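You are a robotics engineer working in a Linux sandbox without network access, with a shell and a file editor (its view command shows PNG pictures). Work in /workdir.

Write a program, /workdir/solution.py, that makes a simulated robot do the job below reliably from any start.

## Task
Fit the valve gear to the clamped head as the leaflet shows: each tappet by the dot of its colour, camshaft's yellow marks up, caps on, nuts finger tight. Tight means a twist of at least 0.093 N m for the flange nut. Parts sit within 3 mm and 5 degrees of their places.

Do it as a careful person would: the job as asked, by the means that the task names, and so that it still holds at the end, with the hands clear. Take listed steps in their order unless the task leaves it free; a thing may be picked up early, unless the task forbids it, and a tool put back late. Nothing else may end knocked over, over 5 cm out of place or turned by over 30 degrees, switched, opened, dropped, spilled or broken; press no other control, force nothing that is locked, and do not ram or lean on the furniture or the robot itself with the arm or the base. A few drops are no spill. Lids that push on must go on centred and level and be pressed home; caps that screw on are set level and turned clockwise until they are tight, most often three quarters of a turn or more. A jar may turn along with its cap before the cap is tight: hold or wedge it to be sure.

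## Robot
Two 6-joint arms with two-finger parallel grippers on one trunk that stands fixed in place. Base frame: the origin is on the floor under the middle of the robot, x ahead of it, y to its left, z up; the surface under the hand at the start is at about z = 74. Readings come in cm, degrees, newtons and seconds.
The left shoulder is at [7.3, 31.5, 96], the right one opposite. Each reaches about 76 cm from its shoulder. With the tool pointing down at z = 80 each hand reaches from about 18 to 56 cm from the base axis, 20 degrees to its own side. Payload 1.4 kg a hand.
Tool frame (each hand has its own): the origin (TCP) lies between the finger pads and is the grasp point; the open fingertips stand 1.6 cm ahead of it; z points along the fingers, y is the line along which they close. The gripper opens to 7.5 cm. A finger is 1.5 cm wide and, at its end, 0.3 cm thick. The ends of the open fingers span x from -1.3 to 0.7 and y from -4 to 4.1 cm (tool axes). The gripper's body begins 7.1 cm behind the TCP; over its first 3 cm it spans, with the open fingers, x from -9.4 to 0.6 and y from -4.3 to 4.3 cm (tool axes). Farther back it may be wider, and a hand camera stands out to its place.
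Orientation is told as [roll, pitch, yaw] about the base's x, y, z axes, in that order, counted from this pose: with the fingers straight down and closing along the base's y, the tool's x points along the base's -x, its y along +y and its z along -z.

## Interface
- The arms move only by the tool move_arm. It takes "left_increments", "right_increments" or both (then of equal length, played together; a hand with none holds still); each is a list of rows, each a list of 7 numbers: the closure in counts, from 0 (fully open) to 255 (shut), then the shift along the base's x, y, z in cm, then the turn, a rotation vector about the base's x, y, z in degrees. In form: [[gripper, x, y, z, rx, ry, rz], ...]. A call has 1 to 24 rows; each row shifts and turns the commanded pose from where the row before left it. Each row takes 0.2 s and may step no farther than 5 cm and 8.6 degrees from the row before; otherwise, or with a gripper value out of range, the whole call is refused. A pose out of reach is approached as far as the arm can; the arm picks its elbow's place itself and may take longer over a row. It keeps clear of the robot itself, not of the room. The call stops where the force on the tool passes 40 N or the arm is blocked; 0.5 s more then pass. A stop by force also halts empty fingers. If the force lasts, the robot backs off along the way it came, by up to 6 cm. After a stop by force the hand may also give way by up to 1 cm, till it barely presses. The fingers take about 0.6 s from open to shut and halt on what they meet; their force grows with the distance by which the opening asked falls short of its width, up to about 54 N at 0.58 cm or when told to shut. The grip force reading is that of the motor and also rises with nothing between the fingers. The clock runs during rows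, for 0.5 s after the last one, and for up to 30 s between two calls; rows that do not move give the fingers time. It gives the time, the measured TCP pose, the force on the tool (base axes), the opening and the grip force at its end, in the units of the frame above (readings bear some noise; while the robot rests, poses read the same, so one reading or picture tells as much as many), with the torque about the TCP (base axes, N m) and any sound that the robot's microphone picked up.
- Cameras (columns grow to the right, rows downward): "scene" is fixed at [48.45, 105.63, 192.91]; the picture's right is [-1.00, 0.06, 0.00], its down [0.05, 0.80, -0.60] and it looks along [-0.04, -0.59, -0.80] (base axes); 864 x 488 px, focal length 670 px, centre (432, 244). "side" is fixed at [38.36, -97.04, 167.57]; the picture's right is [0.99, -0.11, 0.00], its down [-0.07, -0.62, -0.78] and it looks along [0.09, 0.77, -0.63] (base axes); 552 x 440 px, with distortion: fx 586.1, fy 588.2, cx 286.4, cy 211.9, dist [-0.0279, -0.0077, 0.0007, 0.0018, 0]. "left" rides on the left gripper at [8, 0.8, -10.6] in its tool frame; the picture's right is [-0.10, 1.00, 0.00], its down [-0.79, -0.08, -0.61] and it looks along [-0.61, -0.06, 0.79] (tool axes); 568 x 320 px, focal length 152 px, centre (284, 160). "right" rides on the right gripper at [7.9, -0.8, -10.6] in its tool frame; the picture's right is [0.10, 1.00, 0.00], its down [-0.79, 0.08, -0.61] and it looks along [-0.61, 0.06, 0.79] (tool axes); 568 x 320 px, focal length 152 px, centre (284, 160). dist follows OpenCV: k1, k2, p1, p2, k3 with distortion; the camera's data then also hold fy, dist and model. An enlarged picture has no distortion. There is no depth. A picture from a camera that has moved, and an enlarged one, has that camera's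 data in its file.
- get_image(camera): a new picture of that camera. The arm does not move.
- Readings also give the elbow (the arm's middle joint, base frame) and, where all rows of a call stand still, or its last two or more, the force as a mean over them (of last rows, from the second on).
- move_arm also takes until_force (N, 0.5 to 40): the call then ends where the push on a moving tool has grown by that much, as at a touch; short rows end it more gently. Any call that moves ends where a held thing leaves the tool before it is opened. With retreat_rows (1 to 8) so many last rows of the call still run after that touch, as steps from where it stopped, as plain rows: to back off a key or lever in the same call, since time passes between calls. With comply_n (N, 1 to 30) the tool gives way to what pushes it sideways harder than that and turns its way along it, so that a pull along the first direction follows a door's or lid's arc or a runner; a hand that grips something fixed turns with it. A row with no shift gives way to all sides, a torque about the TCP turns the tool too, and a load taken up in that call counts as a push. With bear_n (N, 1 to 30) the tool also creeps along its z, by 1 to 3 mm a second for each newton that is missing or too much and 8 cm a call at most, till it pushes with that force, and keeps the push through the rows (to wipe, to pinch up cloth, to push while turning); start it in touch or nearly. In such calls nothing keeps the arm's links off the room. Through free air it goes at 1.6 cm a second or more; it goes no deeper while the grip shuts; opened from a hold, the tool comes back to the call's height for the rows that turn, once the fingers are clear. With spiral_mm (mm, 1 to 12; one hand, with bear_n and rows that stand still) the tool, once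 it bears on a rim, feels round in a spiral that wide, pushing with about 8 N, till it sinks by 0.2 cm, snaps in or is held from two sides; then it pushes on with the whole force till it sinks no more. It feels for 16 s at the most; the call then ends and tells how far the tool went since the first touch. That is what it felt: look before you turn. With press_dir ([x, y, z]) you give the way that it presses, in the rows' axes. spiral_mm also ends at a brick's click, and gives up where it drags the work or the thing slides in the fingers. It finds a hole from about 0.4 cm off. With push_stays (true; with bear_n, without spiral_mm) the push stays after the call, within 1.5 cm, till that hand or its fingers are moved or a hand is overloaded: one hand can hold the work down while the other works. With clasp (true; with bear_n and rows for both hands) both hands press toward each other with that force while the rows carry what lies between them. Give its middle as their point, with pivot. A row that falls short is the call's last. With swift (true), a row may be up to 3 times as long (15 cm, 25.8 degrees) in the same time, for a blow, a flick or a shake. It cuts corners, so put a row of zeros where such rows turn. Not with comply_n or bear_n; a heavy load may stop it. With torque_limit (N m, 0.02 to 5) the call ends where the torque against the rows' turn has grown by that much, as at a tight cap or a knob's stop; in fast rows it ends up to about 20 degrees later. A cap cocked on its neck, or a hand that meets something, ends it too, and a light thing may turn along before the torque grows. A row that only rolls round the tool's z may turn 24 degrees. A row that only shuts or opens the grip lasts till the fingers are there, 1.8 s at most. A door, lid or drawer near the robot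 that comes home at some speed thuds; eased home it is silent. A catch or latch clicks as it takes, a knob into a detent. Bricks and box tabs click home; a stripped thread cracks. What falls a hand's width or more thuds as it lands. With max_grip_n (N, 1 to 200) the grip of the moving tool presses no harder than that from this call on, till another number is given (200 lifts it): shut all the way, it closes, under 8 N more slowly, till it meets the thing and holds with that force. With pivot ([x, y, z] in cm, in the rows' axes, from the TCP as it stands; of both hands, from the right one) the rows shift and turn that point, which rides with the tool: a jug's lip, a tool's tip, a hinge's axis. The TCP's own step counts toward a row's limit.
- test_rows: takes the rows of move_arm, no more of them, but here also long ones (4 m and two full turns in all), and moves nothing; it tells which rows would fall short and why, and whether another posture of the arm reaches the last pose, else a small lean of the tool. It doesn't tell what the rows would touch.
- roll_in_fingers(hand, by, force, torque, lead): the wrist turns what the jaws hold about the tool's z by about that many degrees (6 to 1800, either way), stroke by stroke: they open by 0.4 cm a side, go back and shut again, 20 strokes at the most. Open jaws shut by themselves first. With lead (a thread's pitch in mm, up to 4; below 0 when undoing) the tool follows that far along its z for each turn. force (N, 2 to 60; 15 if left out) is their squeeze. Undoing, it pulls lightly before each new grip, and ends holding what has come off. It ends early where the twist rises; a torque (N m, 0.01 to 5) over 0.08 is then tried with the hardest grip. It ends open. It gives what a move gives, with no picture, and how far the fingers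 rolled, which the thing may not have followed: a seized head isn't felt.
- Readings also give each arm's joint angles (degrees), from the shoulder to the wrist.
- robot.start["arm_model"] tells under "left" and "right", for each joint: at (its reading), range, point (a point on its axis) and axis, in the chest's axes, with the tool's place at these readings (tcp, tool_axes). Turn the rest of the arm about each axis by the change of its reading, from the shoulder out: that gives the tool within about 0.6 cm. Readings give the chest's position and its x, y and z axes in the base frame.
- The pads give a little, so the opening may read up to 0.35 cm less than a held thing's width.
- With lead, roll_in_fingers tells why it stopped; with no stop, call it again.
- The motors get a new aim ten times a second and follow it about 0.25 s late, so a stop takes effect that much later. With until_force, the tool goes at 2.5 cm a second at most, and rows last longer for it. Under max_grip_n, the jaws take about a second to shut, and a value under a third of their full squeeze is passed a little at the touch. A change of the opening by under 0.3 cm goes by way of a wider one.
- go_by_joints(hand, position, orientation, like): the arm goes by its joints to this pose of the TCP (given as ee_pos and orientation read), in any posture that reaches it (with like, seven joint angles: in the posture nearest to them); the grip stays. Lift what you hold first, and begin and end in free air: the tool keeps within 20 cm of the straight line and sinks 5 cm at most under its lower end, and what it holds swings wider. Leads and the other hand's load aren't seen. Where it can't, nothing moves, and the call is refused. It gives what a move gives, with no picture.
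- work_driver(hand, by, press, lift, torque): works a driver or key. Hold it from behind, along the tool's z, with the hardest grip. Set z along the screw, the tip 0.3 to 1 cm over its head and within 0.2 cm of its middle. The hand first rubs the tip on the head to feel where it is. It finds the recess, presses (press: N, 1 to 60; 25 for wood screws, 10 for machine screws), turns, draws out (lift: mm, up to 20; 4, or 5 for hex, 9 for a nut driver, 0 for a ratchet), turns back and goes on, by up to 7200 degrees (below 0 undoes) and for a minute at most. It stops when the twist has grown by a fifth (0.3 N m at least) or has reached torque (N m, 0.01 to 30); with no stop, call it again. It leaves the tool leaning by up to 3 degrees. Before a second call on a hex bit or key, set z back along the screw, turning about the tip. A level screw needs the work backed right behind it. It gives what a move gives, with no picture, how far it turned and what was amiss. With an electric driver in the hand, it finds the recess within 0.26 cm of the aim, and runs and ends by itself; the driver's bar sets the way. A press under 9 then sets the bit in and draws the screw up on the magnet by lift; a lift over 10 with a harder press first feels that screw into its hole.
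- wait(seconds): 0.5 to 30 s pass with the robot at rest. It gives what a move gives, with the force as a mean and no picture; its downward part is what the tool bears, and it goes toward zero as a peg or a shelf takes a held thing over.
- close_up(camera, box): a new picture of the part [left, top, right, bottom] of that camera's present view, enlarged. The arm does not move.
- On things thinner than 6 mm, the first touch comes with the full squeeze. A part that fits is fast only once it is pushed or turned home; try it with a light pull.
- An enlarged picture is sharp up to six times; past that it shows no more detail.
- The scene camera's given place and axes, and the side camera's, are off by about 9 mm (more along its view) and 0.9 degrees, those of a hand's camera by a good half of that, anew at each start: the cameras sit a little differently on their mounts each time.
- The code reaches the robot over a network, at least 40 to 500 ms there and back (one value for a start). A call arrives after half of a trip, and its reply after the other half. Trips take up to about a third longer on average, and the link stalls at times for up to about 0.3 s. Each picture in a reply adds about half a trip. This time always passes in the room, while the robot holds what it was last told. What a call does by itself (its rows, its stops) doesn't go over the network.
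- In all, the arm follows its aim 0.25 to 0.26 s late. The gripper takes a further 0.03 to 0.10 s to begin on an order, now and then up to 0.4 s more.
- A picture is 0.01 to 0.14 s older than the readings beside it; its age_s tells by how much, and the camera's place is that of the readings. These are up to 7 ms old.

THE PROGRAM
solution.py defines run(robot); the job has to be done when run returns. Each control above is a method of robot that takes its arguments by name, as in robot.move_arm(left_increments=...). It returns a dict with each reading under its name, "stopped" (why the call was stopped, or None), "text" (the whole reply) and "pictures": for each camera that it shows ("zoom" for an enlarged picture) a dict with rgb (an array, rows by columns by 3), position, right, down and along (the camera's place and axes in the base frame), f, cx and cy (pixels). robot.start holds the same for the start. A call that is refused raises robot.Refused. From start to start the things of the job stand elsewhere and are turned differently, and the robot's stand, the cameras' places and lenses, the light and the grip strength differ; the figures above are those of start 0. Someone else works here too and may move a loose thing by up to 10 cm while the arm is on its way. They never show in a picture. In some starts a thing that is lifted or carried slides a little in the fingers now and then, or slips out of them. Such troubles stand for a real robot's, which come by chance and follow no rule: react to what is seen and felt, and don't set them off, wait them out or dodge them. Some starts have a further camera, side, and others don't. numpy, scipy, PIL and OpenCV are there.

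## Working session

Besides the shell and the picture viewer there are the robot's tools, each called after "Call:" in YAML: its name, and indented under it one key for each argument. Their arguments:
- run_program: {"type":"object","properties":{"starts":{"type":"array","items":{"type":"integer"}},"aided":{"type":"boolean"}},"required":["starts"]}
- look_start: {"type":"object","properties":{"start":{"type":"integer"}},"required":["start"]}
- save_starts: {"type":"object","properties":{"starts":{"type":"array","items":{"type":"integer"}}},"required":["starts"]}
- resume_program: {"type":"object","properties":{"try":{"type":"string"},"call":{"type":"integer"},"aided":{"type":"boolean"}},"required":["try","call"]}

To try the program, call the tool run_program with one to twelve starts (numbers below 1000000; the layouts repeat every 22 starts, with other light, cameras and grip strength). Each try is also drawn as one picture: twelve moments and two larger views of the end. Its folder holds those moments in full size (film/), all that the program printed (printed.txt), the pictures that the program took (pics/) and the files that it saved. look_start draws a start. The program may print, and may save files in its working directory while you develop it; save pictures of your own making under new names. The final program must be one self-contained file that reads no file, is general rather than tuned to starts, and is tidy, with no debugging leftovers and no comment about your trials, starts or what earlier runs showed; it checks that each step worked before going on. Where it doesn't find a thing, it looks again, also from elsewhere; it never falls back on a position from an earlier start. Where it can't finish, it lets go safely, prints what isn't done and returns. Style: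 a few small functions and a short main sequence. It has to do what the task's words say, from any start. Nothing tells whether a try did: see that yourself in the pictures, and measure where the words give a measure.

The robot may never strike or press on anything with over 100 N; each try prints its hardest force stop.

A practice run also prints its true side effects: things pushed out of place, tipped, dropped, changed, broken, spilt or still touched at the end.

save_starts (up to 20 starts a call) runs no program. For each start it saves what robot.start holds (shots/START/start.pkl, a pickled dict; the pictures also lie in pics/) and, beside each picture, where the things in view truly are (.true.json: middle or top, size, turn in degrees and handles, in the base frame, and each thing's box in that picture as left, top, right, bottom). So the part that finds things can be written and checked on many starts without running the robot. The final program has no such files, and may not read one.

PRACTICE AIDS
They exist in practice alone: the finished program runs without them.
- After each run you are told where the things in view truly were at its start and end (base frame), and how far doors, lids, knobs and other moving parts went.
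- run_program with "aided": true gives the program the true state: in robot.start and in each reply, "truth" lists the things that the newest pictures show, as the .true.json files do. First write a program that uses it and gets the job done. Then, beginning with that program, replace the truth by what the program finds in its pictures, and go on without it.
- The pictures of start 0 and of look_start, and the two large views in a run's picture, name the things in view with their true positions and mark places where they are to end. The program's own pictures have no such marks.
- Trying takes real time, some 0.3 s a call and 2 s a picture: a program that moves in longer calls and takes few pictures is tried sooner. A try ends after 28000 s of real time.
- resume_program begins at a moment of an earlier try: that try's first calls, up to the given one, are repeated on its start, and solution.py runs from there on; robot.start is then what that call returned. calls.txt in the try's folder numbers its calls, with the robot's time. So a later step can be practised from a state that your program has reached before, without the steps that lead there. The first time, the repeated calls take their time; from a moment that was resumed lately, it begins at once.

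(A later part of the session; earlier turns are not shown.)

Call:
run_program:
  starts: [11,33,143,134,1,3,4,6,9,10,14,16]

```text
start 11: the program ran to its end; ended at 322 s after 170 calls; force stops 0; side effects: none; picture: runs/042_start11/film.png
truly, at the start (base frame, cm): camshaft middle [31.5, -20.7, 77.9], turned -90.0 degrees; silver tappet middle [25.6, 3.6, 75.3], turned 38.0 degrees; black tappet middle [34.0, 14.3, 75.3], turned 10.0 degrees; black tappet middle [48.1, 7.8, 75.3], turned -27.0 degrees; silver tappet middle [48.4, 26.0, 75.3], turned 23.0 degrees; silver tappet middle [43.4, 15.5, 75.3], turned 125.0 degrees; black tappet middle [36.6, 8.4, 75.3], turned 171.0 degrees; black tappet middle [52.3, 15.6, 75.3], turned 16.0 degrees; silver tappet middle [58.4, 7.1, 75.3], turned 36.0 degrees; camshaft cap middle [66.8, -51.5, 75.0], turned 168.0 degrees; camshaft cap middle [57.8, -53.2, 75.0], turned 103.0 degrees; camshaft cap middle [54.7, -59.8, 75.0], turned -82.0 degrees; flange nut middle [47.9, -49.4, 74.7], turned 165.0 degrees; flange nut middle [51.0, -45.7, 74.7], turned -64.0 degrees; flange nut middle [29.4, -54.0, 74.7], turned 175.0 degrees; flange nut middle [41.8, -44.6, 74.7], turned -15.0 degrees
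truly, at the end (base frame, cm): camshaft middle [31.5, -20.7, 77.9], turned -90.0 degrees; silver tappet middle [25.6, 3.6, 75.3], turned 38.0 degrees; black tappet middle [34.0, 14.3, 75.3], turned 10.0 degrees; black tappet middle [48.1, 7.8, 75.3], turned -27.0 degrees; silver tappet middle [48.4, 26.0, 75.3], turned 23.0 degrees; silver tappet middle [43.4, 15.5, 75.3], turned 125.0 degrees; black tappet middle [36.6, 8.4, 75.3], turned 171.0 degrees; black tappet middle [52.3, 15.6, 75.3], turned 16.0 degrees; silver tappet middle [58.4, 7.1, 75.3], turned 36.0 degrees; camshaft cap middle [48.5, -20.0, 86.0], turned 90.0 degrees; camshaft cap middle [57.8, -53.2, 75.0], turned 103.0 degrees; camshaft cap middle [54.7, -59.8, 75.0], turned -82.0 degrees; flange nut middle [47.9, -49.4, 74.7], turned 165.0 degrees; flange nut middle [51.0, -45.7, 74.7], turned -64.0 degrees; flange nut middle [29.4, -54.0, 74.7], turned 175.0 degrees; flange nut middle [41.8, -44.6, 74.7], turned -15.0 degrees
94 cap at x = 0, y = 0: it stood differently from how it had seemed
170 True

start 33: the program ran to its end; ended at 4103 s after 2163 calls; force stops 0; side effects: none; picture: runs/042_start33/film.png
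truly, at the start (base frame, cm): camshaft middle [31.5, -20.7, 77.9], turned -90.0 degrees; silver tappet middle [25.6, 3.6, 75.3], turned 38.0 degrees; black tappet middle [34.0, 14.4, 75.3], turned 10.0 degrees; black tappet middle [48.1, 7.8, 75.3], turned -27.0 degrees; silver tappet middle [48.3, 26.0, 75.3], turned 23.0 degrees; silver tappet middle [43.4, 15.5, 75.3], turned 125.0 degrees; black tappet middle [36.6, 8.4, 75.3], turned 171.0 degrees; black tappet middle [52.3, 15.7, 75.3], turned 16.0 degrees; silver tappet middle [58.4, 7.1, 75.3], turned 36.0 degrees; camshaft cap middle [66.8, -51.5, 75.0], turned 168.0 degrees; camshaft cap middle [57.8, -53.2, 75.0], turned 103.0 degrees; camshaft cap middle [54.7, -59.8, 75.0], turned -82.0 degrees; flange nut middle [47.9, -49.4, 74.7], turned 165.0 degrees; flange nut middle [51.0, -45.6, 74.7], turned -64.0 degrees; flange nut middle [29.4, -54.0, 74.7], turned 175.0 degrees; flange nut middle [41.9, -44.5, 74.7], turned -15.0 degrees
truly, at the end (base frame, cm): camshaft middle [31.5, -20.7, 77.9], turned -90.0 degrees; silver tappet middle [25.6, 3.6, 75.3], turned 38.0 degrees; black tappet middle [34.0, 14.4, 75.3], turned 10.0 degrees; black tappet middle [48.1, 7.8, 75.3], turned -27.0 degrees; silver tappet middle [48.3, 26.0, 75.3], turned 23.0 degrees; silver tappet middle [43.4, 15.5, 75.3], turned 125.0 degrees; black tappet middle [36.6, 8.4, 75.3], turned 171.0 degrees; black tappet middle [52.3, 15.7, 75.3], turned 16.0 degrees; silver tappet middle [58.4, 7.1, 75.3], turned 36.0 degrees; camshaft cap middle [43.3, -13.5, 83.3], turned -179.0 degrees; camshaft cap middle [57.7, -53.2, 75.0], turned 103.0 degrees; camshaft cap middle [54.7, -59.8, 75.0], turned -82.0 degrees; flange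 nut middle [47.9, -49.4, 74.7], turned 165.0 degrees; flange nut middle [51.0, -45.6, 74.7], turned -64.0 degrees; flange nut middle [29.4, -54.0, 74.7], turned 175.0 degrees; flange nut middle [41.9, -44.5, 74.7], turned -15.0 degrees
96 cap at x = 0, y = 0: it stood differently from how it had seemed
146 cap at x = 0, y = 0: it stood differently from how it had seemed
147 cap at x = 0, y = 0: no hand could reach one
272 cap at x = 0, y = 0: none was found
398 cap at x = 0, y = 0: none was found
525 cap at x = 0, y = 0: none was found
653 cap at x = 0, y = 0: none was found
777 cap at x = 0, y = 0: none was found
905 cap at x = 0, y = 0: none was found
1029 cap at x = 0, y = 0: none was found
1155 cap at x = 0, y = 0: none was found
1281 cap at x = 0, y = 0: none was found
1409 cap at x = 0, y = 0: none was found
1533 cap at x = 0, y = 0: none was found
1659 cap at x = 0, y = 0: none was found
1783 cap at x = 0, y = 0: none was found
1911 cap at x = 0, y = 0: none was found
2039 cap at x = 0, y = 0: none was found
2163 cap at x = 0, y = 0: none was found
2163 False

start 143: the program ran to its end; ended at 293 s after 163 calls; force stops 0; side effects: none; picture: runs/042_start143/film.png
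truly, at the start (base frame, cm): camshaft middle [31.5, -20.7, 77.9], turned -90.0 degrees; silver tappet middle [25.6, 3.6, 75.3], turned 38.0 degrees; black tappet middle [34.0, 14.4, 75.3], turned 10.0 degrees; black tappet middle [48.1, 7.8, 75.3], turned -27.0 degrees; silver tappet middle [48.3, 26.0, 75.3], turned 23.0 degrees; silver tappet middle [43.4, 15.5, 75.3], turned 125.0 degrees; black tappet middle [36.6, 8.4, 75.3], turned 171.0 degrees; black tappet middle [52.3, 15.7, 75.3], turned 16.0 degrees; silver tappet middle [58.4, 7.1, 75.3], turned 36.0 degrees; camshaft cap middle [66.8, -51.5, 75.0], turned 168.0 degrees; camshaft cap middle [57.8, -53.2, 75.0], turned 103.0 degrees; camshaft cap middle [54.7, -59.8, 75.0], turned -82.0 degrees; flange nut middle [47.9, -49.4, 74.7], turned 165.0 degrees; flange nut middle [51.0, -45.6, 74.7], turned -64.0 degrees; flange nut middle [29.4, -54.0, 74.7], turned 175.0 degrees; flange nut middle [41.9, -44.5, 74.7], turned -15.0 degrees
truly, at the end (base frame, cm): camshaft middle [31.5, -20.7, 77.9], turned -90.0 degrees; silver tappet middle [25.6, 3.6, 75.3], turned 38.0 degrees; black tappet middle [34.0, 14.4, 75.3], turned 10.0 degrees; black tappet middle [48.1, 7.8, 75.3], turned -27.0 degrees; silver tappet middle [48.3, 26.0, 75.3], turned 23.0 degrees; silver tappet middle [43.4, 15.5, 75.3], turned 125.0 degrees; black tappet middle [36.6, 8.4, 75.3], turned 171.0 degrees; black tappet middle [52.3, 15.7, 75.3], turned 16.0 degrees; silver tappet middle [58.4, 7.1, 75.3], turned 36.0 degrees; camshaft cap middle [48.5, -19.9, 86.0], turned 90.0 degrees; camshaft cap middle [57.8, -53.2, 75.0], turned 103.0 degrees; camshaft cap middle [54.7, -59.8, 75.0], turned -82.0 degrees; flange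 nut middle [47.9, -49.4, 74.7], turned 165.0 degrees; flange nut middle [51.0, -45.6, 74.7], turned -64.0 degrees; flange nut middle [29.4, -54.0, 74.7], turned 175.0 degrees; flange nut middle [41.9, -44.5, 74.7], turned -15.0 degrees
163 True

start 134: the program ran to its end; ended at 285 s after 169 calls; force stops 0; side effects: none; picture: runs/042_start134/film.png
truly, at the start (base frame, cm): camshaft middle [21.5, -0.7, 77.9], turned -90.0 degrees; silver tappet middle [29.7, 25.0, 75.3], turned -82.0 degrees; black tappet middle [19.3, 32.4, 75.3], turned -162.0 degrees; black tappet middle [40.4, 24.4, 75.3], turned -138.0 degrees; silver tappet middle [28.1, 33.7, 75.3], turned -81.0 degrees; silver tappet middle [43.0, 36.6, 75.3], turned -154.0 degrees; black tappet middle [23.9, 25.6, 75.3], turned 142.0 degrees; black tappet middle [44.2, 43.7, 75.3], turned 27.0 degrees; silver tappet middle [49.1, 24.8, 75.3], turned 94.0 degrees; camshaft cap middle [50.1, -25.0, 75.0], turned -127.0 degrees; camshaft cap middle [53.6, -38.2, 75.0], turned -107.0 degrees; camshaft cap middle [51.5, -50.8, 75.0], turned -2.0 degrees; flange nut middle [27.0, -27.3, 74.7], turned 50.0 degrees; flange nut middle [35.6, -27.4, 74.7], turned 30.0 degrees; flange nut middle [18.9, -33.6, 74.7], turned 18.0 degrees; flange nut middle [43.4, -37.5, 74.7], turned 89.0 degrees
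truly, at the end (base frame, cm): camshaft middle [38.5, -0.6, 85.0], turned -90.0 degrees; silver tappet middle [29.7, 25.0, 75.3], turned -82.0 degrees; black tappet middle [19.3, 32.4, 75.3], turned -162.0 degrees; black tappet middle [40.4, 24.4, 75.3], turned -138.0 degrees; silver tappet middle [28.1, 33.7, 75.3], turned -81.0 degrees; silver tappet middle [43.0, 36.6, 75.3], turned -154.0 degrees; black tappet middle [23.9, 25.6, 75.3], turned 142.0 degrees; black tappet middle [44.2, 43.7, 75.3], turned 27.0 degrees; silver tappet middle [49.1, 24.8, 75.3], turned 94.0 degrees; camshaft cap middle [50.1, -25.0, 75.0], turned -127.0 degrees; camshaft cap middle [53.6, -38.2, 75.0], turned -107.0 degrees; camshaft cap middle [51.5, -50.8, 75.0], turned -2.0 degrees; flange nut middle [27.0, -27.3, 74.7], turned 50.0 degrees; flange nut middle [35.6, -27.4, 74.7], turned 30.0 degrees; flange nut middle [18.9, -33.6, 74.7], turned 18.0 degrees; flange nut middle [43.4, -37.5, 74.7], turned 89.0 degrees
101 camshaft at x = 0, y = 0: dropped
168 True

start 1: the program ran to its end; ended at 346 s after 205 calls; force stops 0; side effects: none; picture: runs/042_start1/film.png
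truly, at the start (base frame, cm): camshaft middle [26.5, -0.7, 77.9], turned -90.0 degrees; silver tappet middle [27.0, 26.5, 75.3], turned -16.0 degrees; black tappet middle [37.2, 45.1, 75.3], turned 73.0 degrees; black tappet middle [45.6, 25.0, 75.3], turned -95.0 degrees; silver tappet middle [32.0, 34.4, 75.3], turned -74.0 degrees; silver tappet middle [47.6, 36.1, 75.3], turned -65.0 degrees; black tappet middle [37.8, 29.8, 75.3], turned -94.0 degrees; black tappet middle [55.8, 30.7, 75.3], turned 73.0 degrees; silver tappet middle [56.8, 20.6, 75.3], turned -159.0 degrees; camshaft cap middle [45.2, -36.0, 75.0], turned -16.0 degrees; camshaft cap middle [61.0, -29.6, 75.0], turned -145.0 degrees; camshaft cap middle [51.4, -44.5, 75.0], turned 6.0 degrees; flange nut middle [25.3, -27.6, 74.7], turned 5.0 degrees; flange nut middle [37.5, -31.3, 74.7], turned 115.0 degrees; flange nut middle [29.0, -33.1, 74.7], turned 139.0 degrees; flange nut middle [37.6, -38.5, 74.7], turned -179.0 degrees
truly, at the end (base frame, cm): camshaft middle [43.5, -0.8, 85.0], turned -90.0 degrees; silver tappet middle [27.0, 26.5, 75.3], turned -16.0 degrees; black tappet middle [37.2, 45.1, 75.3], turned 73.0 degrees; black tappet middle [45.6, 25.0, 75.3], turned -95.0 degrees; silver tappet middle [32.0, 34.4, 75.3], turned -74.0 degrees; silver tappet middle [47.6, 36.1, 75.3], turned -65.0 degrees; black tappet middle [37.8, 29.8, 75.3], turned -94.0 degrees; black tappet middle [55.8, 30.7, 75.3], turned 73.0 degrees; silver tappet middle [56.8, 20.6, 75.3], turned -159.0 degrees; camshaft cap middle [45.2, -36.0, 75.0], turned -16.0 degrees; camshaft cap middle [61.0, -29.6, 75.0], turned -145.0 degrees; camshaft cap middle [51.4, -44.5, 75.0], turned 6.0 degrees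; flange nut middle [25.3, -27.6, 74.7], turned 5.0 degrees; flange nut middle [37.5, -31.3, 74.7], turned 115.0 degrees; flange nut middle [29.0, -33.1, 74.7], turned 139.0 degrees; flange nut middle [37.6, -38.5, 74.7], turned -179.0 degrees
120 camshaft at x = 0, y = 0: dropped
204 True

start 3: the program ran to its end; ended at 376 s after 183 calls; force stops 0; side effects: cam shaft is still touched; picture: runs/042_start3/film.png
truly, at the start (base frame, cm): camshaft middle [26.5, -25.7, 77.9], turned -90.0 degrees; silver tappet middle [20.2, -10.4, 75.3], turned 142.0 degrees; black tappet middle [28.6, 8.3, 75.3], turned -95.0 degrees; black tappet middle [43.4, 0.8, 75.3], turned -85.0 degrees; silver tappet middle [22.2, 9.9, 75.3], turned 74.0 degrees; silver tappet middle [46.9, 9.3, 75.3], turned -174.0 degrees; black tappet middle [35.4, -0.5, 75.3], turned -87.0 degrees; black tappet middle [51.4, 4.2, 75.3], turned 81.0 degrees; silver tappet middle [53.8, -8.7, 75.3], turned 177.0 degrees; camshaft cap middle [62.5, -45.1, 75.0], turned -109.0 degrees; camshaft cap middle [53.4, -57.0, 75.0], turned -102.0 degrees; camshaft cap middle [47.1, -72.9, 75.0], turned 152.0 degrees; flange nut middle [41.8, -50.6, 74.7], turned -66.0 degrees; flange nut middle [34.8, -51.4, 74.7], turned -89.0 degrees; flange nut middle [38.6, -62.2, 74.7], turned -129.0 degrees; flange nut middle [32.8, -59.8, 74.7], turned 156.0 degrees
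truly, at the end (base frame, cm): camshaft middle [26.1, 54.7, 99.5], turned 0.0 degrees; silver tappet middle [20.2, -10.4, 75.3], turned 142.0 degrees; black tappet middle [28.6, 8.3, 75.3], turned -95.0 degrees; black tappet middle [43.4, 0.8, 75.3], turned -85.0 degrees; silver tappet middle [22.2, 9.9, 75.3], turned 74.0 degrees; silver tappet middle [46.9, 9.3, 75.3], turned -174.0 degrees; black tappet middle [35.4, -0.5, 75.3], turned -87.0 degrees; black tappet middle [51.4, 4.2, 75.3], turned 81.0 degrees; silver tappet middle [53.8, -8.7, 75.3], turned 177.0 degrees; camshaft cap middle [62.5, -45.1, 75.0], turned -109.0 degrees; camshaft cap middle [53.4, -57.0, 75.0], turned -102.0 degrees; camshaft cap middle [47.1, -72.9, 75.0], turned 152.0 degrees; flange nut middle [41.8, -50.6, 74.7], turned -66.0 degrees; flange nut middle [34.8, -51.4, 74.7], turned -89.0 degrees; flange nut middle [38.6, -62.2, 74.7], turned -129.0 degrees; flange nut middle [32.8, -59.8, 74.7], turned 156.0 degrees
117 camshaft at x = 0, y = 0: dropped
142 camshaft at x = 0, y = 0: stopped in row 9 (left hand): the arm was blocked; the commanded pose is now the measured one
144 camshaft at x = 0, y = 0: stopped in row 7 (left hand): the arm was blocked; the commanded pose is now the measured one
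146 camshaft at x = 0, y = 0: stopped in row 7 (left hand): the arm was blocked; the commanded pose is now the measured one
148 camshaft at x = 0, y = 0: stopped in row 7 (left hand): the arm was blocked; the commanded pose is now the measured one
150 camshaft at x = 0, y = 0: stopped in row 7 (left hand): the arm was blocked; the commanded pose is now the measured one
152 camshaft at x = 0, y = 0: stopped in row 8 (left hand): the arm was blocked; the commanded pose is now the measured one
154 camshaft at x = 0, y = 0: stopped in row 7 (left hand): the arm was blocked; the commanded pose is now the measured one
156 camshaft at x = 0, y = 0: stopped in row 7 (left hand): the arm was blocked; the commanded pose is now the measured one
158 camshaft at x = 0, y = 0: stopped in row 7 (left hand): the arm was blocked; the commanded pose is now the measured one
160 camshaft at x = 0, y = 0: stopped in row 7 (left hand): the arm was blocked; the commanded pose is now the measured one
162 camshaft at x = 0, y = 0: stopped in row 7 (left hand): the arm was blocked; the commanded pose is now the measured one
164 camshaft at x = 0, y = 0: stopped in row 7 (left hand): the arm was blocked; the commanded pose is now the measured one
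166 camshaft at x = 0, y = 0: stopped in row 5 (left hand): the arm was blocked; the commanded pose is now the measured one
168 camshaft at x = 0, y = 0: stopped in row 7 (left hand): the arm was blocked; the commanded pose is now the measured one
170 camshaft at x = 0, y = 0: stopped in row 7 (left hand): the arm was blocked; the commanded pose is now the measured one
172 camshaft at x = 0, y = 0: stopped in row 7 (left hand): the arm was blocked; the commanded pose is now the measured one
174 camshaft at x = 0, y = 0: stopped in row 8 (left hand): the arm was blocked; the commanded pose is now the measured one
176 camshaft at x = 0, y = 0: stopped in row 7 (left hand): the arm was blocked; the commanded pose is now the measured one
178 camshaft at x = 0, y = 0: stopped in row 7 (left hand): the arm was blocked; the commanded pose is now the measured one
180 False

start 4: the program ran to its end; ended at 435 s after 225 calls; force stops 0; side effects: none; picture: runs/042_start4/film.png
truly, at the start (base frame, cm): camshaft middle [28.3, 9.1, 76.0], turned -96.0 degrees; silver tappet middle [33.1, 36.5, 75.3], turned -20.0 degrees; black tappet middle [43.4, 50.7, 75.3], turned 46.0 degrees; black tappet middle [52.2, 35.0, 75.3], turned -90.0 degrees; silver tappet middle [50.4, 48.7, 75.3], turned -114.0 degrees; silver tappet middle [52.2, 41.4, 75.3], turned -90.0 degrees; black tappet middle [45.6, 38.2, 75.3], turned 117.0 degrees; black tappet middle [57.6, 42.7, 75.3], turned -67.0 degrees; silver tappet middle [63.2, 35.4, 75.3], turned 170.0 degrees; camshaft cap middle [63.6, -24.3, 75.0], turned 133.0 degrees; camshaft cap middle [57.0, -30.0, 75.0], turned -94.0 degrees; camshaft cap middle [53.6, -42.1, 75.0], turned -179.0 degrees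; flange nut middle [43.2, -14.2, 74.7], turned -110.0 degrees; flange nut middle [50.5, -19.5, 74.7], turned 97.0 degrees; flange nut middle [39.7, -28.5, 74.7], turned 165.0 degrees; flange nut middle [47.0, -30.0, 74.7], turned -63.0 degrees
truly, at the end (base frame, cm): camshaft middle [53.5, 4.3, 85.0], turned -90.0 degrees; silver tappet middle [33.1, 36.5, 75.3], turned -20.0 degrees; black tappet middle [43.4, 50.7, 75.3], turned 46.0 degrees; black tappet middle [52.2, 35.0, 75.3], turned -90.0 degrees; silver tappet middle [50.4, 48.7, 75.3], turned -114.0 degrees; silver tappet middle [52.2, 41.4, 75.3], turned -90.0 degrees; black tappet middle [45.6, 38.2, 75.3], turned 117.0 degrees; black tappet middle [57.6, 42.7, 75.3], turned -67.0 degrees; silver tappet middle [63.2, 35.4, 75.3], turned 170.0 degrees; camshaft cap middle [63.6, -24.3, 75.0], turned 133.0 degrees; camshaft cap middle [57.0, -30.0, 75.0], turned -94.0 degrees; camshaft cap middle [53.6, -42.1, 75.0], turned -179.0 degrees; flange nut middle [43.2, -14.2, 74.7], turned -110.0 degrees; flange nut middle [50.5, -19.5, 74.7], turned 97.0 degrees; flange nut middle [39.7, -28.5, 74.7], turned 165.0 degrees; flange nut middle [47.0, -30.0, 74.7], turned -63.0 degrees
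93 camshaft at x = 0, y = 0: dropped
223 True

start 6: the program ran to its end; ended at 344 s after 212 calls; force stops 0; side effects: none; picture: runs/042_start6/film.png
truly, at the start (base frame, cm): camshaft middle [36.5, -0.7, 77.9], turned -90.0 degrees; silver tappet middle [39.5, 25.9, 75.3], turned 163.0 degrees; black tappet middle [39.2, 42.1, 75.3], turned 112.0 degrees; black tappet middle [60.0, 26.4, 75.3], turned 111.0 degrees; silver tappet middle [55.3, 35.8, 75.3], turned 41.0 degrees; silver tappet middle [49.6, 45.0, 75.3], turned 152.0 degrees; black tappet middle [48.9, 33.9, 75.3], turned 24.0 degrees; black tappet middle [61.1, 46.1, 75.3], turned 143.0 degrees; silver tappet middle [66.1, 37.0, 75.3], turned 25.0 degrees; camshaft cap middle [63.7, -26.1, 75.0], turned -24.0 degrees; camshaft cap middle [66.1, -36.2, 75.0], turned 113.0 degrees; camshaft cap middle [55.7, -41.8, 75.0], turned 110.0 degrees; flange nut middle [31.5, -16.3, 74.7], turned -84.0 degrees; flange nut middle [37.9, -28.7, 74.7], turned -96.0 degrees; flange nut middle [41.1, -36.4, 74.7], turned -22.0 degrees; flange nut middle [58.7, -34.4, 74.7], turned 11.0 degrees
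truly, at the end (base frame, cm): camshaft middle [53.5, -0.6, 85.0], turned -90.0 degrees; silver tappet middle [39.5, 25.9, 75.3], turned 163.0 degrees; black tappet middle [39.2, 42.1, 75.3], turned 112.0 degrees; black tappet middle [60.0, 26.4, 75.3], turned 111.0 degrees; silver tappet middle [55.3, 35.8, 75.3], turned 41.0 degrees; silver tappet middle [49.6, 45.0, 75.3], turned 152.0 degrees; black tappet middle [48.9, 33.9, 75.3], turned 24.0 degrees; black tappet middle [61.1, 46.1, 75.3], turned 143.0 degrees; silver tappet middle [66.1, 37.0, 75.3], turned 25.0 degrees; camshaft cap middle [63.7, -26.1, 75.0], turned -24.0 degrees; camshaft cap middle [66.1, -36.2, 75.0], turned 113.0 degrees; camshaft cap middle [55.7, -41.8, 75.0], turned 110.0 degrees; flange nut middle [31.5, -16.3, 74.7], turned -84.0 degrees; flange nut middle [37.9, -28.7, 74.7], turned -96.0 degrees; flange nut middle [41.1, -36.4, 74.7], turned -22.0 degrees; flange nut middle [58.7, -34.4, 74.7], turned 11.0 degrees
109 camshaft at x = 0, y = 0: dropped
211 True

start 9: the program ran to its end; ended at 402 s after 203 calls; force stops 0; side effects: none; picture: runs/042_start9/film.png
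truly, at the start (base frame, cm): camshaft middle [26.5, -0.7, 77.9], turned -90.0 degrees; silver tappet middle [32.2, 21.1, 75.3], turned 8.0 degrees; black tappet middle [26.1, 43.0, 75.3], turned -89.0 degrees; black tappet middle [40.4, 29.9, 75.3], turned 174.0 degrees; silver tappet middle [37.1, 35.5, 75.3], turned 13.0 degrees; silver tappet middle [45.8, 38.9, 75.3], turned -103.0 degrees; black tappet middle [28.9, 29.2, 75.3], turned -115.0 degrees; black tappet middle [43.3, 46.2, 75.3], turned -38.0 degrees; silver tappet middle [53.6, 37.2, 75.3], turned 123.0 degrees; camshaft cap middle [56.8, -28.5, 75.0], turned -52.0 degrees; camshaft cap middle [60.0, -35.6, 75.0], turned -103.0 degrees; camshaft cap middle [51.1, -50.3, 75.0], turned 68.0 degrees; flange nut middle [44.1, -33.9, 74.7], turned -158.0 degrees; flange nut middle [49.7, -29.9, 74.7], turned 163.0 degrees; flange nut middle [21.8, -35.6, 74.7], turned -85.0 degrees; flange nut middle [28.1, -28.6, 74.7], turned 43.0 degrees
truly, at the end (base frame, cm): camshaft middle [43.5, -0.7, 85.0], turned -90.0 degrees; silver tappet middle [32.2, 21.3, 75.3], turned 6.0 degrees; black tappet middle [26.1, 43.0, 75.3], turned -89.0 degrees; black tappet middle [40.4, 29.9, 75.3], turned 174.0 degrees; silver tappet middle [37.1, 35.5, 75.3], turned 13.0 degrees; silver tappet middle [45.8, 38.9, 75.3], turned -103.0 degrees; black tappet middle [28.9, 29.2, 75.3], turned -115.0 degrees; black tappet middle [43.3, 46.2, 75.3], turned -38.0 degrees; silver tappet middle [53.6, 37.2, 75.3], turned 123.0 degrees; camshaft cap middle [56.8, -28.5, 75.0], turned -52.0 degrees; camshaft cap middle [60.0, -35.6, 75.0], turned -103.0 degrees; camshaft cap middle [51.1, -50.3, 75.0], turned 68.0 degrees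; flange nut middle [44.1, -33.9, 74.7], turned -158.0 degrees; flange nut middle [49.7, -29.9, 74.7], turned 163.0 degrees; flange nut middle [21.8, -35.6, 74.7], turned -85.0 degrees; flange nut middle [28.1, -28.6, 74.7], turned 43.0 degrees
98 camshaft at x = 0, y = 0: dropped
202 True

start 10: the program ran to its end; ended at 287 s after 181 calls; force stops 0; side effects: none; picture: runs/042_start10/film.png
truly, at the start (base frame, cm): camshaft middle [41.5, -0.7, 77.9], turned -90.0 degrees; silver tappet middle [35.9, 13.9, 75.3], turned 128.0 degrees; black tappet middle [38.7, 32.5, 75.3], turned 177.0 degrees; black tappet middle [55.8, 29.0, 75.3], turned -69.0 degrees; silver tappet middle [50.3, 44.7, 75.3], turned -166.0 degrees; silver tappet middle [43.7, 31.1, 75.3], turned -177.0 degrees; black tappet middle [39.2, 25.4, 75.3], turned -95.0 degrees; black tappet middle [70.6, 39.1, 75.3], turned -67.0 degrees; silver tappet middle [66.9, 23.7, 75.3], turned 139.0 degrees; camshaft cap middle [67.8, -28.1, 75.0], turned -21.0 degrees; camshaft cap middle [72.6, -45.2, 75.0], turned 19.0 degrees; camshaft cap middle [54.6, -52.5, 75.0], turned -84.0 degrees; flange nut middle [43.8, -29.1, 74.7], turned 88.0 degrees; flange nut middle [40.3, -29.7, 74.7], turned -170.0 degrees; flange nut middle [55.8, -26.9, 74.7], turned -34.0 degrees; flange nut middle [45.5, -38.4, 74.7], turned -62.0 degrees
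truly, at the end (base frame, cm): camshaft middle [58.5, -0.7, 85.0], turned -90.0 degrees; silver tappet middle [35.9, 13.9, 75.3], turned 128.0 degrees; black tappet middle [38.7, 32.5, 75.3], turned 177.0 degrees; black tappet middle [55.8, 29.0, 75.3], turned -69.0 degrees; silver tappet middle [50.3, 44.7, 75.3], turned -166.0 degrees; silver tappet middle [43.7, 31.1, 75.3], turned -177.0 degrees; black tappet middle [39.2, 25.4, 75.3], turned -95.0 degrees; black tappet middle [70.6, 39.1, 75.3], turned -67.0 degrees; silver tappet middle [66.9, 23.7, 75.3], turned 139.0 degrees; camshaft cap middle [67.8, -28.1, 75.0], turned -21.0 degrees; camshaft cap middle [72.6, -45.2, 75.0], turned 19.0 degrees; camshaft cap middle [54.6, -52.5, 75.0], turned -84.0 degrees; flange nut middle [43.8, -29.1, 74.7], turned 88.0 degrees; flange nut middle [40.3, -29.7, 74.7], turned -170.0 degrees; flange nut middle [55.8, -26.9, 74.7], turned -34.0 degrees; flange nut middle [45.5, -38.4, 74.7], turned -62.0 degrees
105 camshaft at x = 0, y = 0: dropped
179 True

start 14: the program ran to its end; ended at 4152 s after 1692 calls; force stops 0; side effects: cam shaft is still touched; picture: runs/042_start14/film.png
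truly, at the start (base frame, cm): camshaft middle [26.1, 4.7, 76.0], turned 89.0 degrees; silver tappet middle [27.7, 35.7, 75.3], turned 104.0 degrees; black tappet middle [33.7, 43.2, 75.3], turned -27.0 degrees; black tappet middle [46.8, 31.1, 75.3], turned 60.0 degrees; silver tappet middle [44.4, 41.8, 75.3], turned -44.0 degrees; silver tappet middle [50.5, 40.0, 75.3], turned -128.0 degrees; black tappet middle [37.5, 17.4, 75.3], turned 10.0 degrees; black tappet middle [59.1, 38.3, 75.3], turned -128.0 degrees; silver tappet middle [57.1, 32.3, 75.3], turned 121.0 degrees; camshaft cap middle [51.3, -26.4, 75.0], turned -118.0 degrees; camshaft cap middle [69.1, -26.8, 75.0], turned 55.0 degrees; camshaft cap middle [57.9, -41.1, 75.0], turned -12.0 degrees; flange nut middle [28.0, -21.3, 74.7], turned 122.0 degrees; flange nut middle [45.8, -18.9, 74.7], turned 32.0 degrees; flange nut middle [39.5, -19.4, 74.7], turned -100.0 degrees; flange nut middle [34.2, -19.4, 74.7], turned -34.0 degrees
truly, at the end (base frame, cm): camshaft middle [27.1, -10.1, 85.9], turned -6.0 degrees; silver tappet middle [27.7, 35.7, 75.3], turned 104.0 degrees; black tappet middle [33.7, 43.2, 75.3], turned -27.0 degrees; black tappet middle [46.8, 31.1, 75.3], turned 60.0 degrees; silver tappet middle [44.4, 41.8, 75.3], turned -44.0 degrees; silver tappet middle [50.5, 40.0, 75.3], turned -128.0 degrees; black tappet middle [37.5, 17.4, 75.3], turned 10.0 degrees; black tappet middle [59.1, 38.3, 75.3], turned -128.0 degrees; silver tappet middle [57.1, 32.3, 75.3], turned 121.0 degrees; camshaft cap middle [51.3, -26.4, 75.0], turned -118.0 degrees; camshaft cap middle [69.1, -26.8, 75.0], turned 55.0 degrees; camshaft cap middle [57.9, -41.1, 75.0], turned -12.0 degrees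; flange nut middle [28.0, -21.3, 74.7], turned 122.0 degrees; flange nut middle [45.8, -18.9, 74.7], turned 32.0 degrees; flange nut middle [39.5, -19.4, 74.7], turned -100.0 degrees; flange nut middle [34.2, -19.4, 74.7], turned -34.0 degrees
133 camshaft at x = 0, y = 0: dropped
215 camshaft at x = 0, y = 0: none was found
297 camshaft at x = 0, y = 0: none was found
379 camshaft at x = 0, y = 0: none was found
461 camshaft at x = 0, y = 0: none was found
543 camshaft at x = 0, y = 0: none was found
625 camshaft at x = 0, y = 0: none was found
707 camshaft at x = 0, y = 0: none was found
789 camshaft at x = 0, y = 0: none was found
871 camshaft at x = 0, y = 0: none was found
953 camshaft at x = 0, y = 0: none was found
1035 camshaft at x = 0, y = 0: none was found
1117 camshaft at x = 0, y = 0: none was found
1199 camshaft at x = 0, y = 0: none was found
1281 camshaft at x = 0, y = 0: none was found
1363 camshaft at x = 0, y = 0: none was found
1445 camshaft at x = 0, y = 0: none was found
1527 camshaft at x = 0, y = 0: none was found
1609 camshaft at x = 0, y = 0: none was found
1691 camshaft at x = 0, y = 0: none was found
1691 False

start 16: the program ran to its end; ended at 412 s after 210 calls; force stops 0; side effects: none; picture: runs/042_start16/film.png
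truly, at the start (base frame, cm): camshaft middle [25.4, 2.2, 76.0], turned -96.0 degrees; silver tappet middle [33.5, 42.1, 75.3], turned 113.0 degrees; black tappet middle [28.3, 48.4, 75.3], turned 12.0 degrees; black tappet middle [49.6, 35.8, 75.3], turned 159.0 degrees; silver tappet middle [32.1, 34.4, 75.3], turned -60.0 degrees; silver tappet middle [59.7, 49.1, 75.3], turned -121.0 degrees; black tappet middle [38.0, 34.7, 75.3], turned -4.0 degrees; black tappet middle [59.4, 42.8, 75.3], turned -17.0 degrees; silver tappet middle [61.7, 27.3, 75.3], turned 156.0 degrees; camshaft cap middle [61.1, -12.6, 75.0], turned -67.0 degrees; camshaft cap middle [56.5, -24.8, 75.0], turned -134.0 degrees; camshaft cap middle [59.5, -40.6, 75.0], turned 99.0 degrees; flange nut middle [35.0, -15.6, 74.7], turned 128.0 degrees; flange nut middle [53.3, -18.5, 74.7], turned 36.0 degrees; flange nut middle [36.7, -31.8, 74.7], turned 114.0 degrees; flange nut middle [45.9, -30.0, 74.7], turned 144.0 degrees
truly, at the end (base frame, cm): camshaft middle [48.5, 9.4, 85.0], turned -90.0 degrees; silver tappet middle [33.5, 42.1, 75.3], turned 113.0 degrees; black tappet middle [28.3, 48.4, 75.3], turned 12.0 degrees; black tappet middle [49.6, 35.8, 75.3], turned 159.0 degrees; silver tappet middle [32.1, 34.4, 75.3], turned -60.0 degrees; silver tappet middle [59.7, 49.1, 75.3], turned -121.0 degrees; black tappet middle [38.0, 34.7, 75.3], turned -4.0 degrees; black tappet middle [59.4, 42.8, 75.3], turned -17.0 degrees; silver tappet middle [61.7, 27.3, 75.3], turned 156.0 degrees; camshaft cap middle [61.1, -12.6, 75.0], turned -67.0 degrees; camshaft cap middle [56.5, -24.8, 75.0], turned -134.0 degrees; camshaft cap middle [59.5, -40.6, 75.0], turned 99.0 degrees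; flange nut middle [34.9, -15.8, 74.7], turned 168.0 degrees; flange nut middle [53.3, -18.5, 74.7], turned 36.0 degrees; flange nut middle [36.7, -31.8, 74.7], turned 114.0 degrees; flange nut middle [45.9, -30.0, 74.7], turned 144.0 degrees
93 camshaft at x = 0, y = 0: dropped
208 True
```

```bash
cd /workdir; cat tmp/pt.out | tail -40; ls runs | tail -15; wc -l src/*.py
```

```text
0 [53.5 15. ] |b L |b L |b L |b L |s L |s L |s L |s L~-3/0.31 (-20,37,0) L |cam BOTH |c R (-17,-18,0) L |c R (-17,-18,0) L |c R~3/0.48 (-2,-37,0) R |n L 120 |n L 120 |n L 120 |n L 120 |n R 60 |n R 120 145s
1 [43.5  0. ] |b L |b L |b L |b L |s R |s L |s L |s L |cam L |c R |c R (-17,-18,0) L |c R |n R 120 |n R 180 |n L 120 |n R (-17,-18,0) L 180 |n R 180 |n R 180 39s
2 [38.5  0. ] |b L |b L |b L |b L |s L |s L |s L |s L |cam L~-15/0.47 (-11,32,2)[0. 0. 0.] L |c R |c R |c R |n R 120 |n R 180 |n R 60 |n R (-5,6,8) L 180 |n R 180 |n R 180 47s
3 [ 43.5 -25. ] |b R |b R |b R |b R |s R |s R |s R |s R |cam R |c R |c R |c R~5/0.52 (-11,37,0) R |n R 180 |n R 180 |n R 120 |n R 60 |n R 180 |n R 180 58s
4 [53.5  5. ] |b L |b L |b L |b L |s L |s L (-17,18,0) R |s L |s L |cam R~-14/0.32 (-17,0,4)[  0. -60.   0.] L~29/0.12 (-17,0,4)[  0. -15.   0.] BOTH |c R |c R (-17,-18,0) L |c R |n L 60 |n R 60 |n L 120 |n R (-23,-18,0) L 180 |n R 120 |n R 120 49s
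5 [43.5  5. ] |b L |b L |b L |b L |s L |s L |s L |s L |cam L |c R |c R (-17,-18,0) L |c R |n R 120 |n R 120 |n R (-17,-18,0) L 180 |n R (-17,-18,0) L 180 |n R 180 |n R 180 36s
6 [53.5  0. ] |b L |b L |b L |b L |s R |s L (-23,-6,0) R |s L |s L |cam BOTH |c R |c R (-17,18,0) L |c R |n R 60 |n L 120 |n L 120 |n R (-23,-18,0) L 120 |n R 120 |n R 120 38s
7 [53.5  5. ] |b L |b L |b L |b L~0/0.28 (-2,37,0) L |s L |s L (-23,6,0) R |s L |s L |cam BOTH |c R |c R (-17,-18,0) L |c R~-5/0.50 (-2,-37,0) R |n L 60 |n L 120 |n R (-23,-18,0) L 120 |n R (-23,-18,0) L 180 |n R 120 |n R 120 143s
8 [48.5  0. ] |b L |b L |b L |b L |s R |s L |s L |s L |cam L |c R |c R (-17,18,0) L |c R~-9/0.48 (-2,-37,0) R |n L 120 |n R 120 |n L 120 |n R (-17,18,0) L 180 |n R 120 |n R 180 59s
9 [43.5  0. ] |b L |b L |b L |b L |s L |s L |s L |s L |cam L |c R |c R (-17,-18,0) L |c R |n R 120 |n R 120 |n L 120 |n R (-17,-18,0) L 180 |n R 180 |n R 180 35s
10 [58.5  0. ] |b L (-23,6,0) R |b L |b L |b L |s R |s L (-23,18,0) R |s L |s L |cam BOTH |c R |c R~-5/0.49 (-17,18,0) L |c R~5/0.42 (-2,-37,0) R |n R 60 |n R 60 |n L 120 |n R (-23,-18,0) L 120 |n R 60 |n R 120 112s
11 [ 48.5 -20. ] |b R |b R |b R |b L |s R |s R |s L (-20,29,0) R |s L |cam R |c R |c R |c R~-20/0.24 (-11,-37,0) R |n R 120 |n R 180 |n R 120 |n R (-11,-29,0) R 120 |n R 120 |n R 180 50s
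12 [48.5  0. ] |b L |b L |b L |b L |s L |s L |s L |s L |cam L |c R |c R (-17,-18,0) L |c R |n R 60 |n R 120 |n R (-23,-18,0) L 120 |n R (-17,-4,0) L 180 |n R 120 |n R 180 45s
13 [48.5 10. ] |b L |b L |b L |b L |s L |s L |s L |s L |cam L |c R |c R (-17,-18,0) L |c R |n L 120 |n L 120 |n L 120 |n L 120 |n R 120 |n R 180 28s
14 [48.5  5. ] |b L |b L |b L |b L |s L |s L |s L |s L |cam L (-11,32,2)[0. 0. 0.] L |c R |c R (-17,18,0) L |c R~3/0.62 (-2,-37,0) R |n L 120 |n L 120 |n L 120 |n R~0/0.35 (-23,-18,0) L 180 |n R 120 |n R 180 181s
15 [53.5  5. ] |b L |b L |b L |b L~0/0.00 (-2,29,0) L |s L |s L (-23,6,0) R |s L |s L |cam BOTH |c R |c R (-17,-18,0) L |c R |n L 60 |n L 120 |n R (-17,-18,0) L 120 |n R (-17,18,0) L 180 |n R 120 |n R 120 179s
16 [48.5 10. ] |b L |b L |b L |b L |s L |s L |s L |s L |cam L |c R |c R (-17,-18,0) L |c R |n L 120 |n R 60 |n L 120 |n R (-17,-18,0) L 180 |n R 120 |n R 180 40s
17 [43.5 10. ] |b L |b L |b L |b L |s L |s L |s L |s L |cam L |c R |c R (-17,-18,0) L |c R |n L 180 |n L 180 |n L 120 |n R (-11,-29,0) L 180 |n R 180 |n R 180 36s
18 [ 48.5 -20. ] |b R |b R |b R |b L~0/0.68 (-11,29,0) R |s R |s R |s L (-11,29,0) R |s L |cam R |c R |c R |c R~-9/0.44 (-2,-37,0) R |n R 120 |n R 180 |n R 120 |n R (-11,-29,0) R 120 |n R 120 |n R 180 120s
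19 [48.5 20. ] |b L |b L |b L |b L |s L |s L |s L |s L |cam L |c L |c R (-17,-18,0) L |c R |n L 120 |n L 180 |n L 120 |n L 180 |n L 120 |n L 120 36s
20 [43.5  5. ] |b L |b L |b L |b L |s L |s L |s L |s L |cam L |c R |c R (-17,-18,0) L |c R |n R 120 |n L (-2,37,0) L 180 |n R (-17,-18,0) L 180 |n L~5/0.34 (-2,37,0) L 180 |n R 180 |n R 180 100s
21 [53.5 15. ] |b L |b L |b L |b L |s L |s L |s L |s L |cam BOTH |c R (-17,-18,0) L |c R (-17,-18,0) L |c R~6/0.52 (-20,-29,0) R |n L 120 |n L 120 |n R (-17,-18,0) L 120 |n R (-23,-18,0) L 180 |n R 60 |n R 120 81s
041_start141
041_start142
041_start143
042_start1
042_start10
042_start11
042_start134
042_start14
042_start143
042_start16
042_start3
042_start33
042_start4
042_start6
042_start9
  267 src/a_geo.py
   54 src/b_kin.py
  198 src/c_shapes.py
  211 src/d_arm.py
  243 src/e_find.py
  135 src/f_plan.py
  402 src/g_bench.py
  369 src/h_job.py
 1879 total
```

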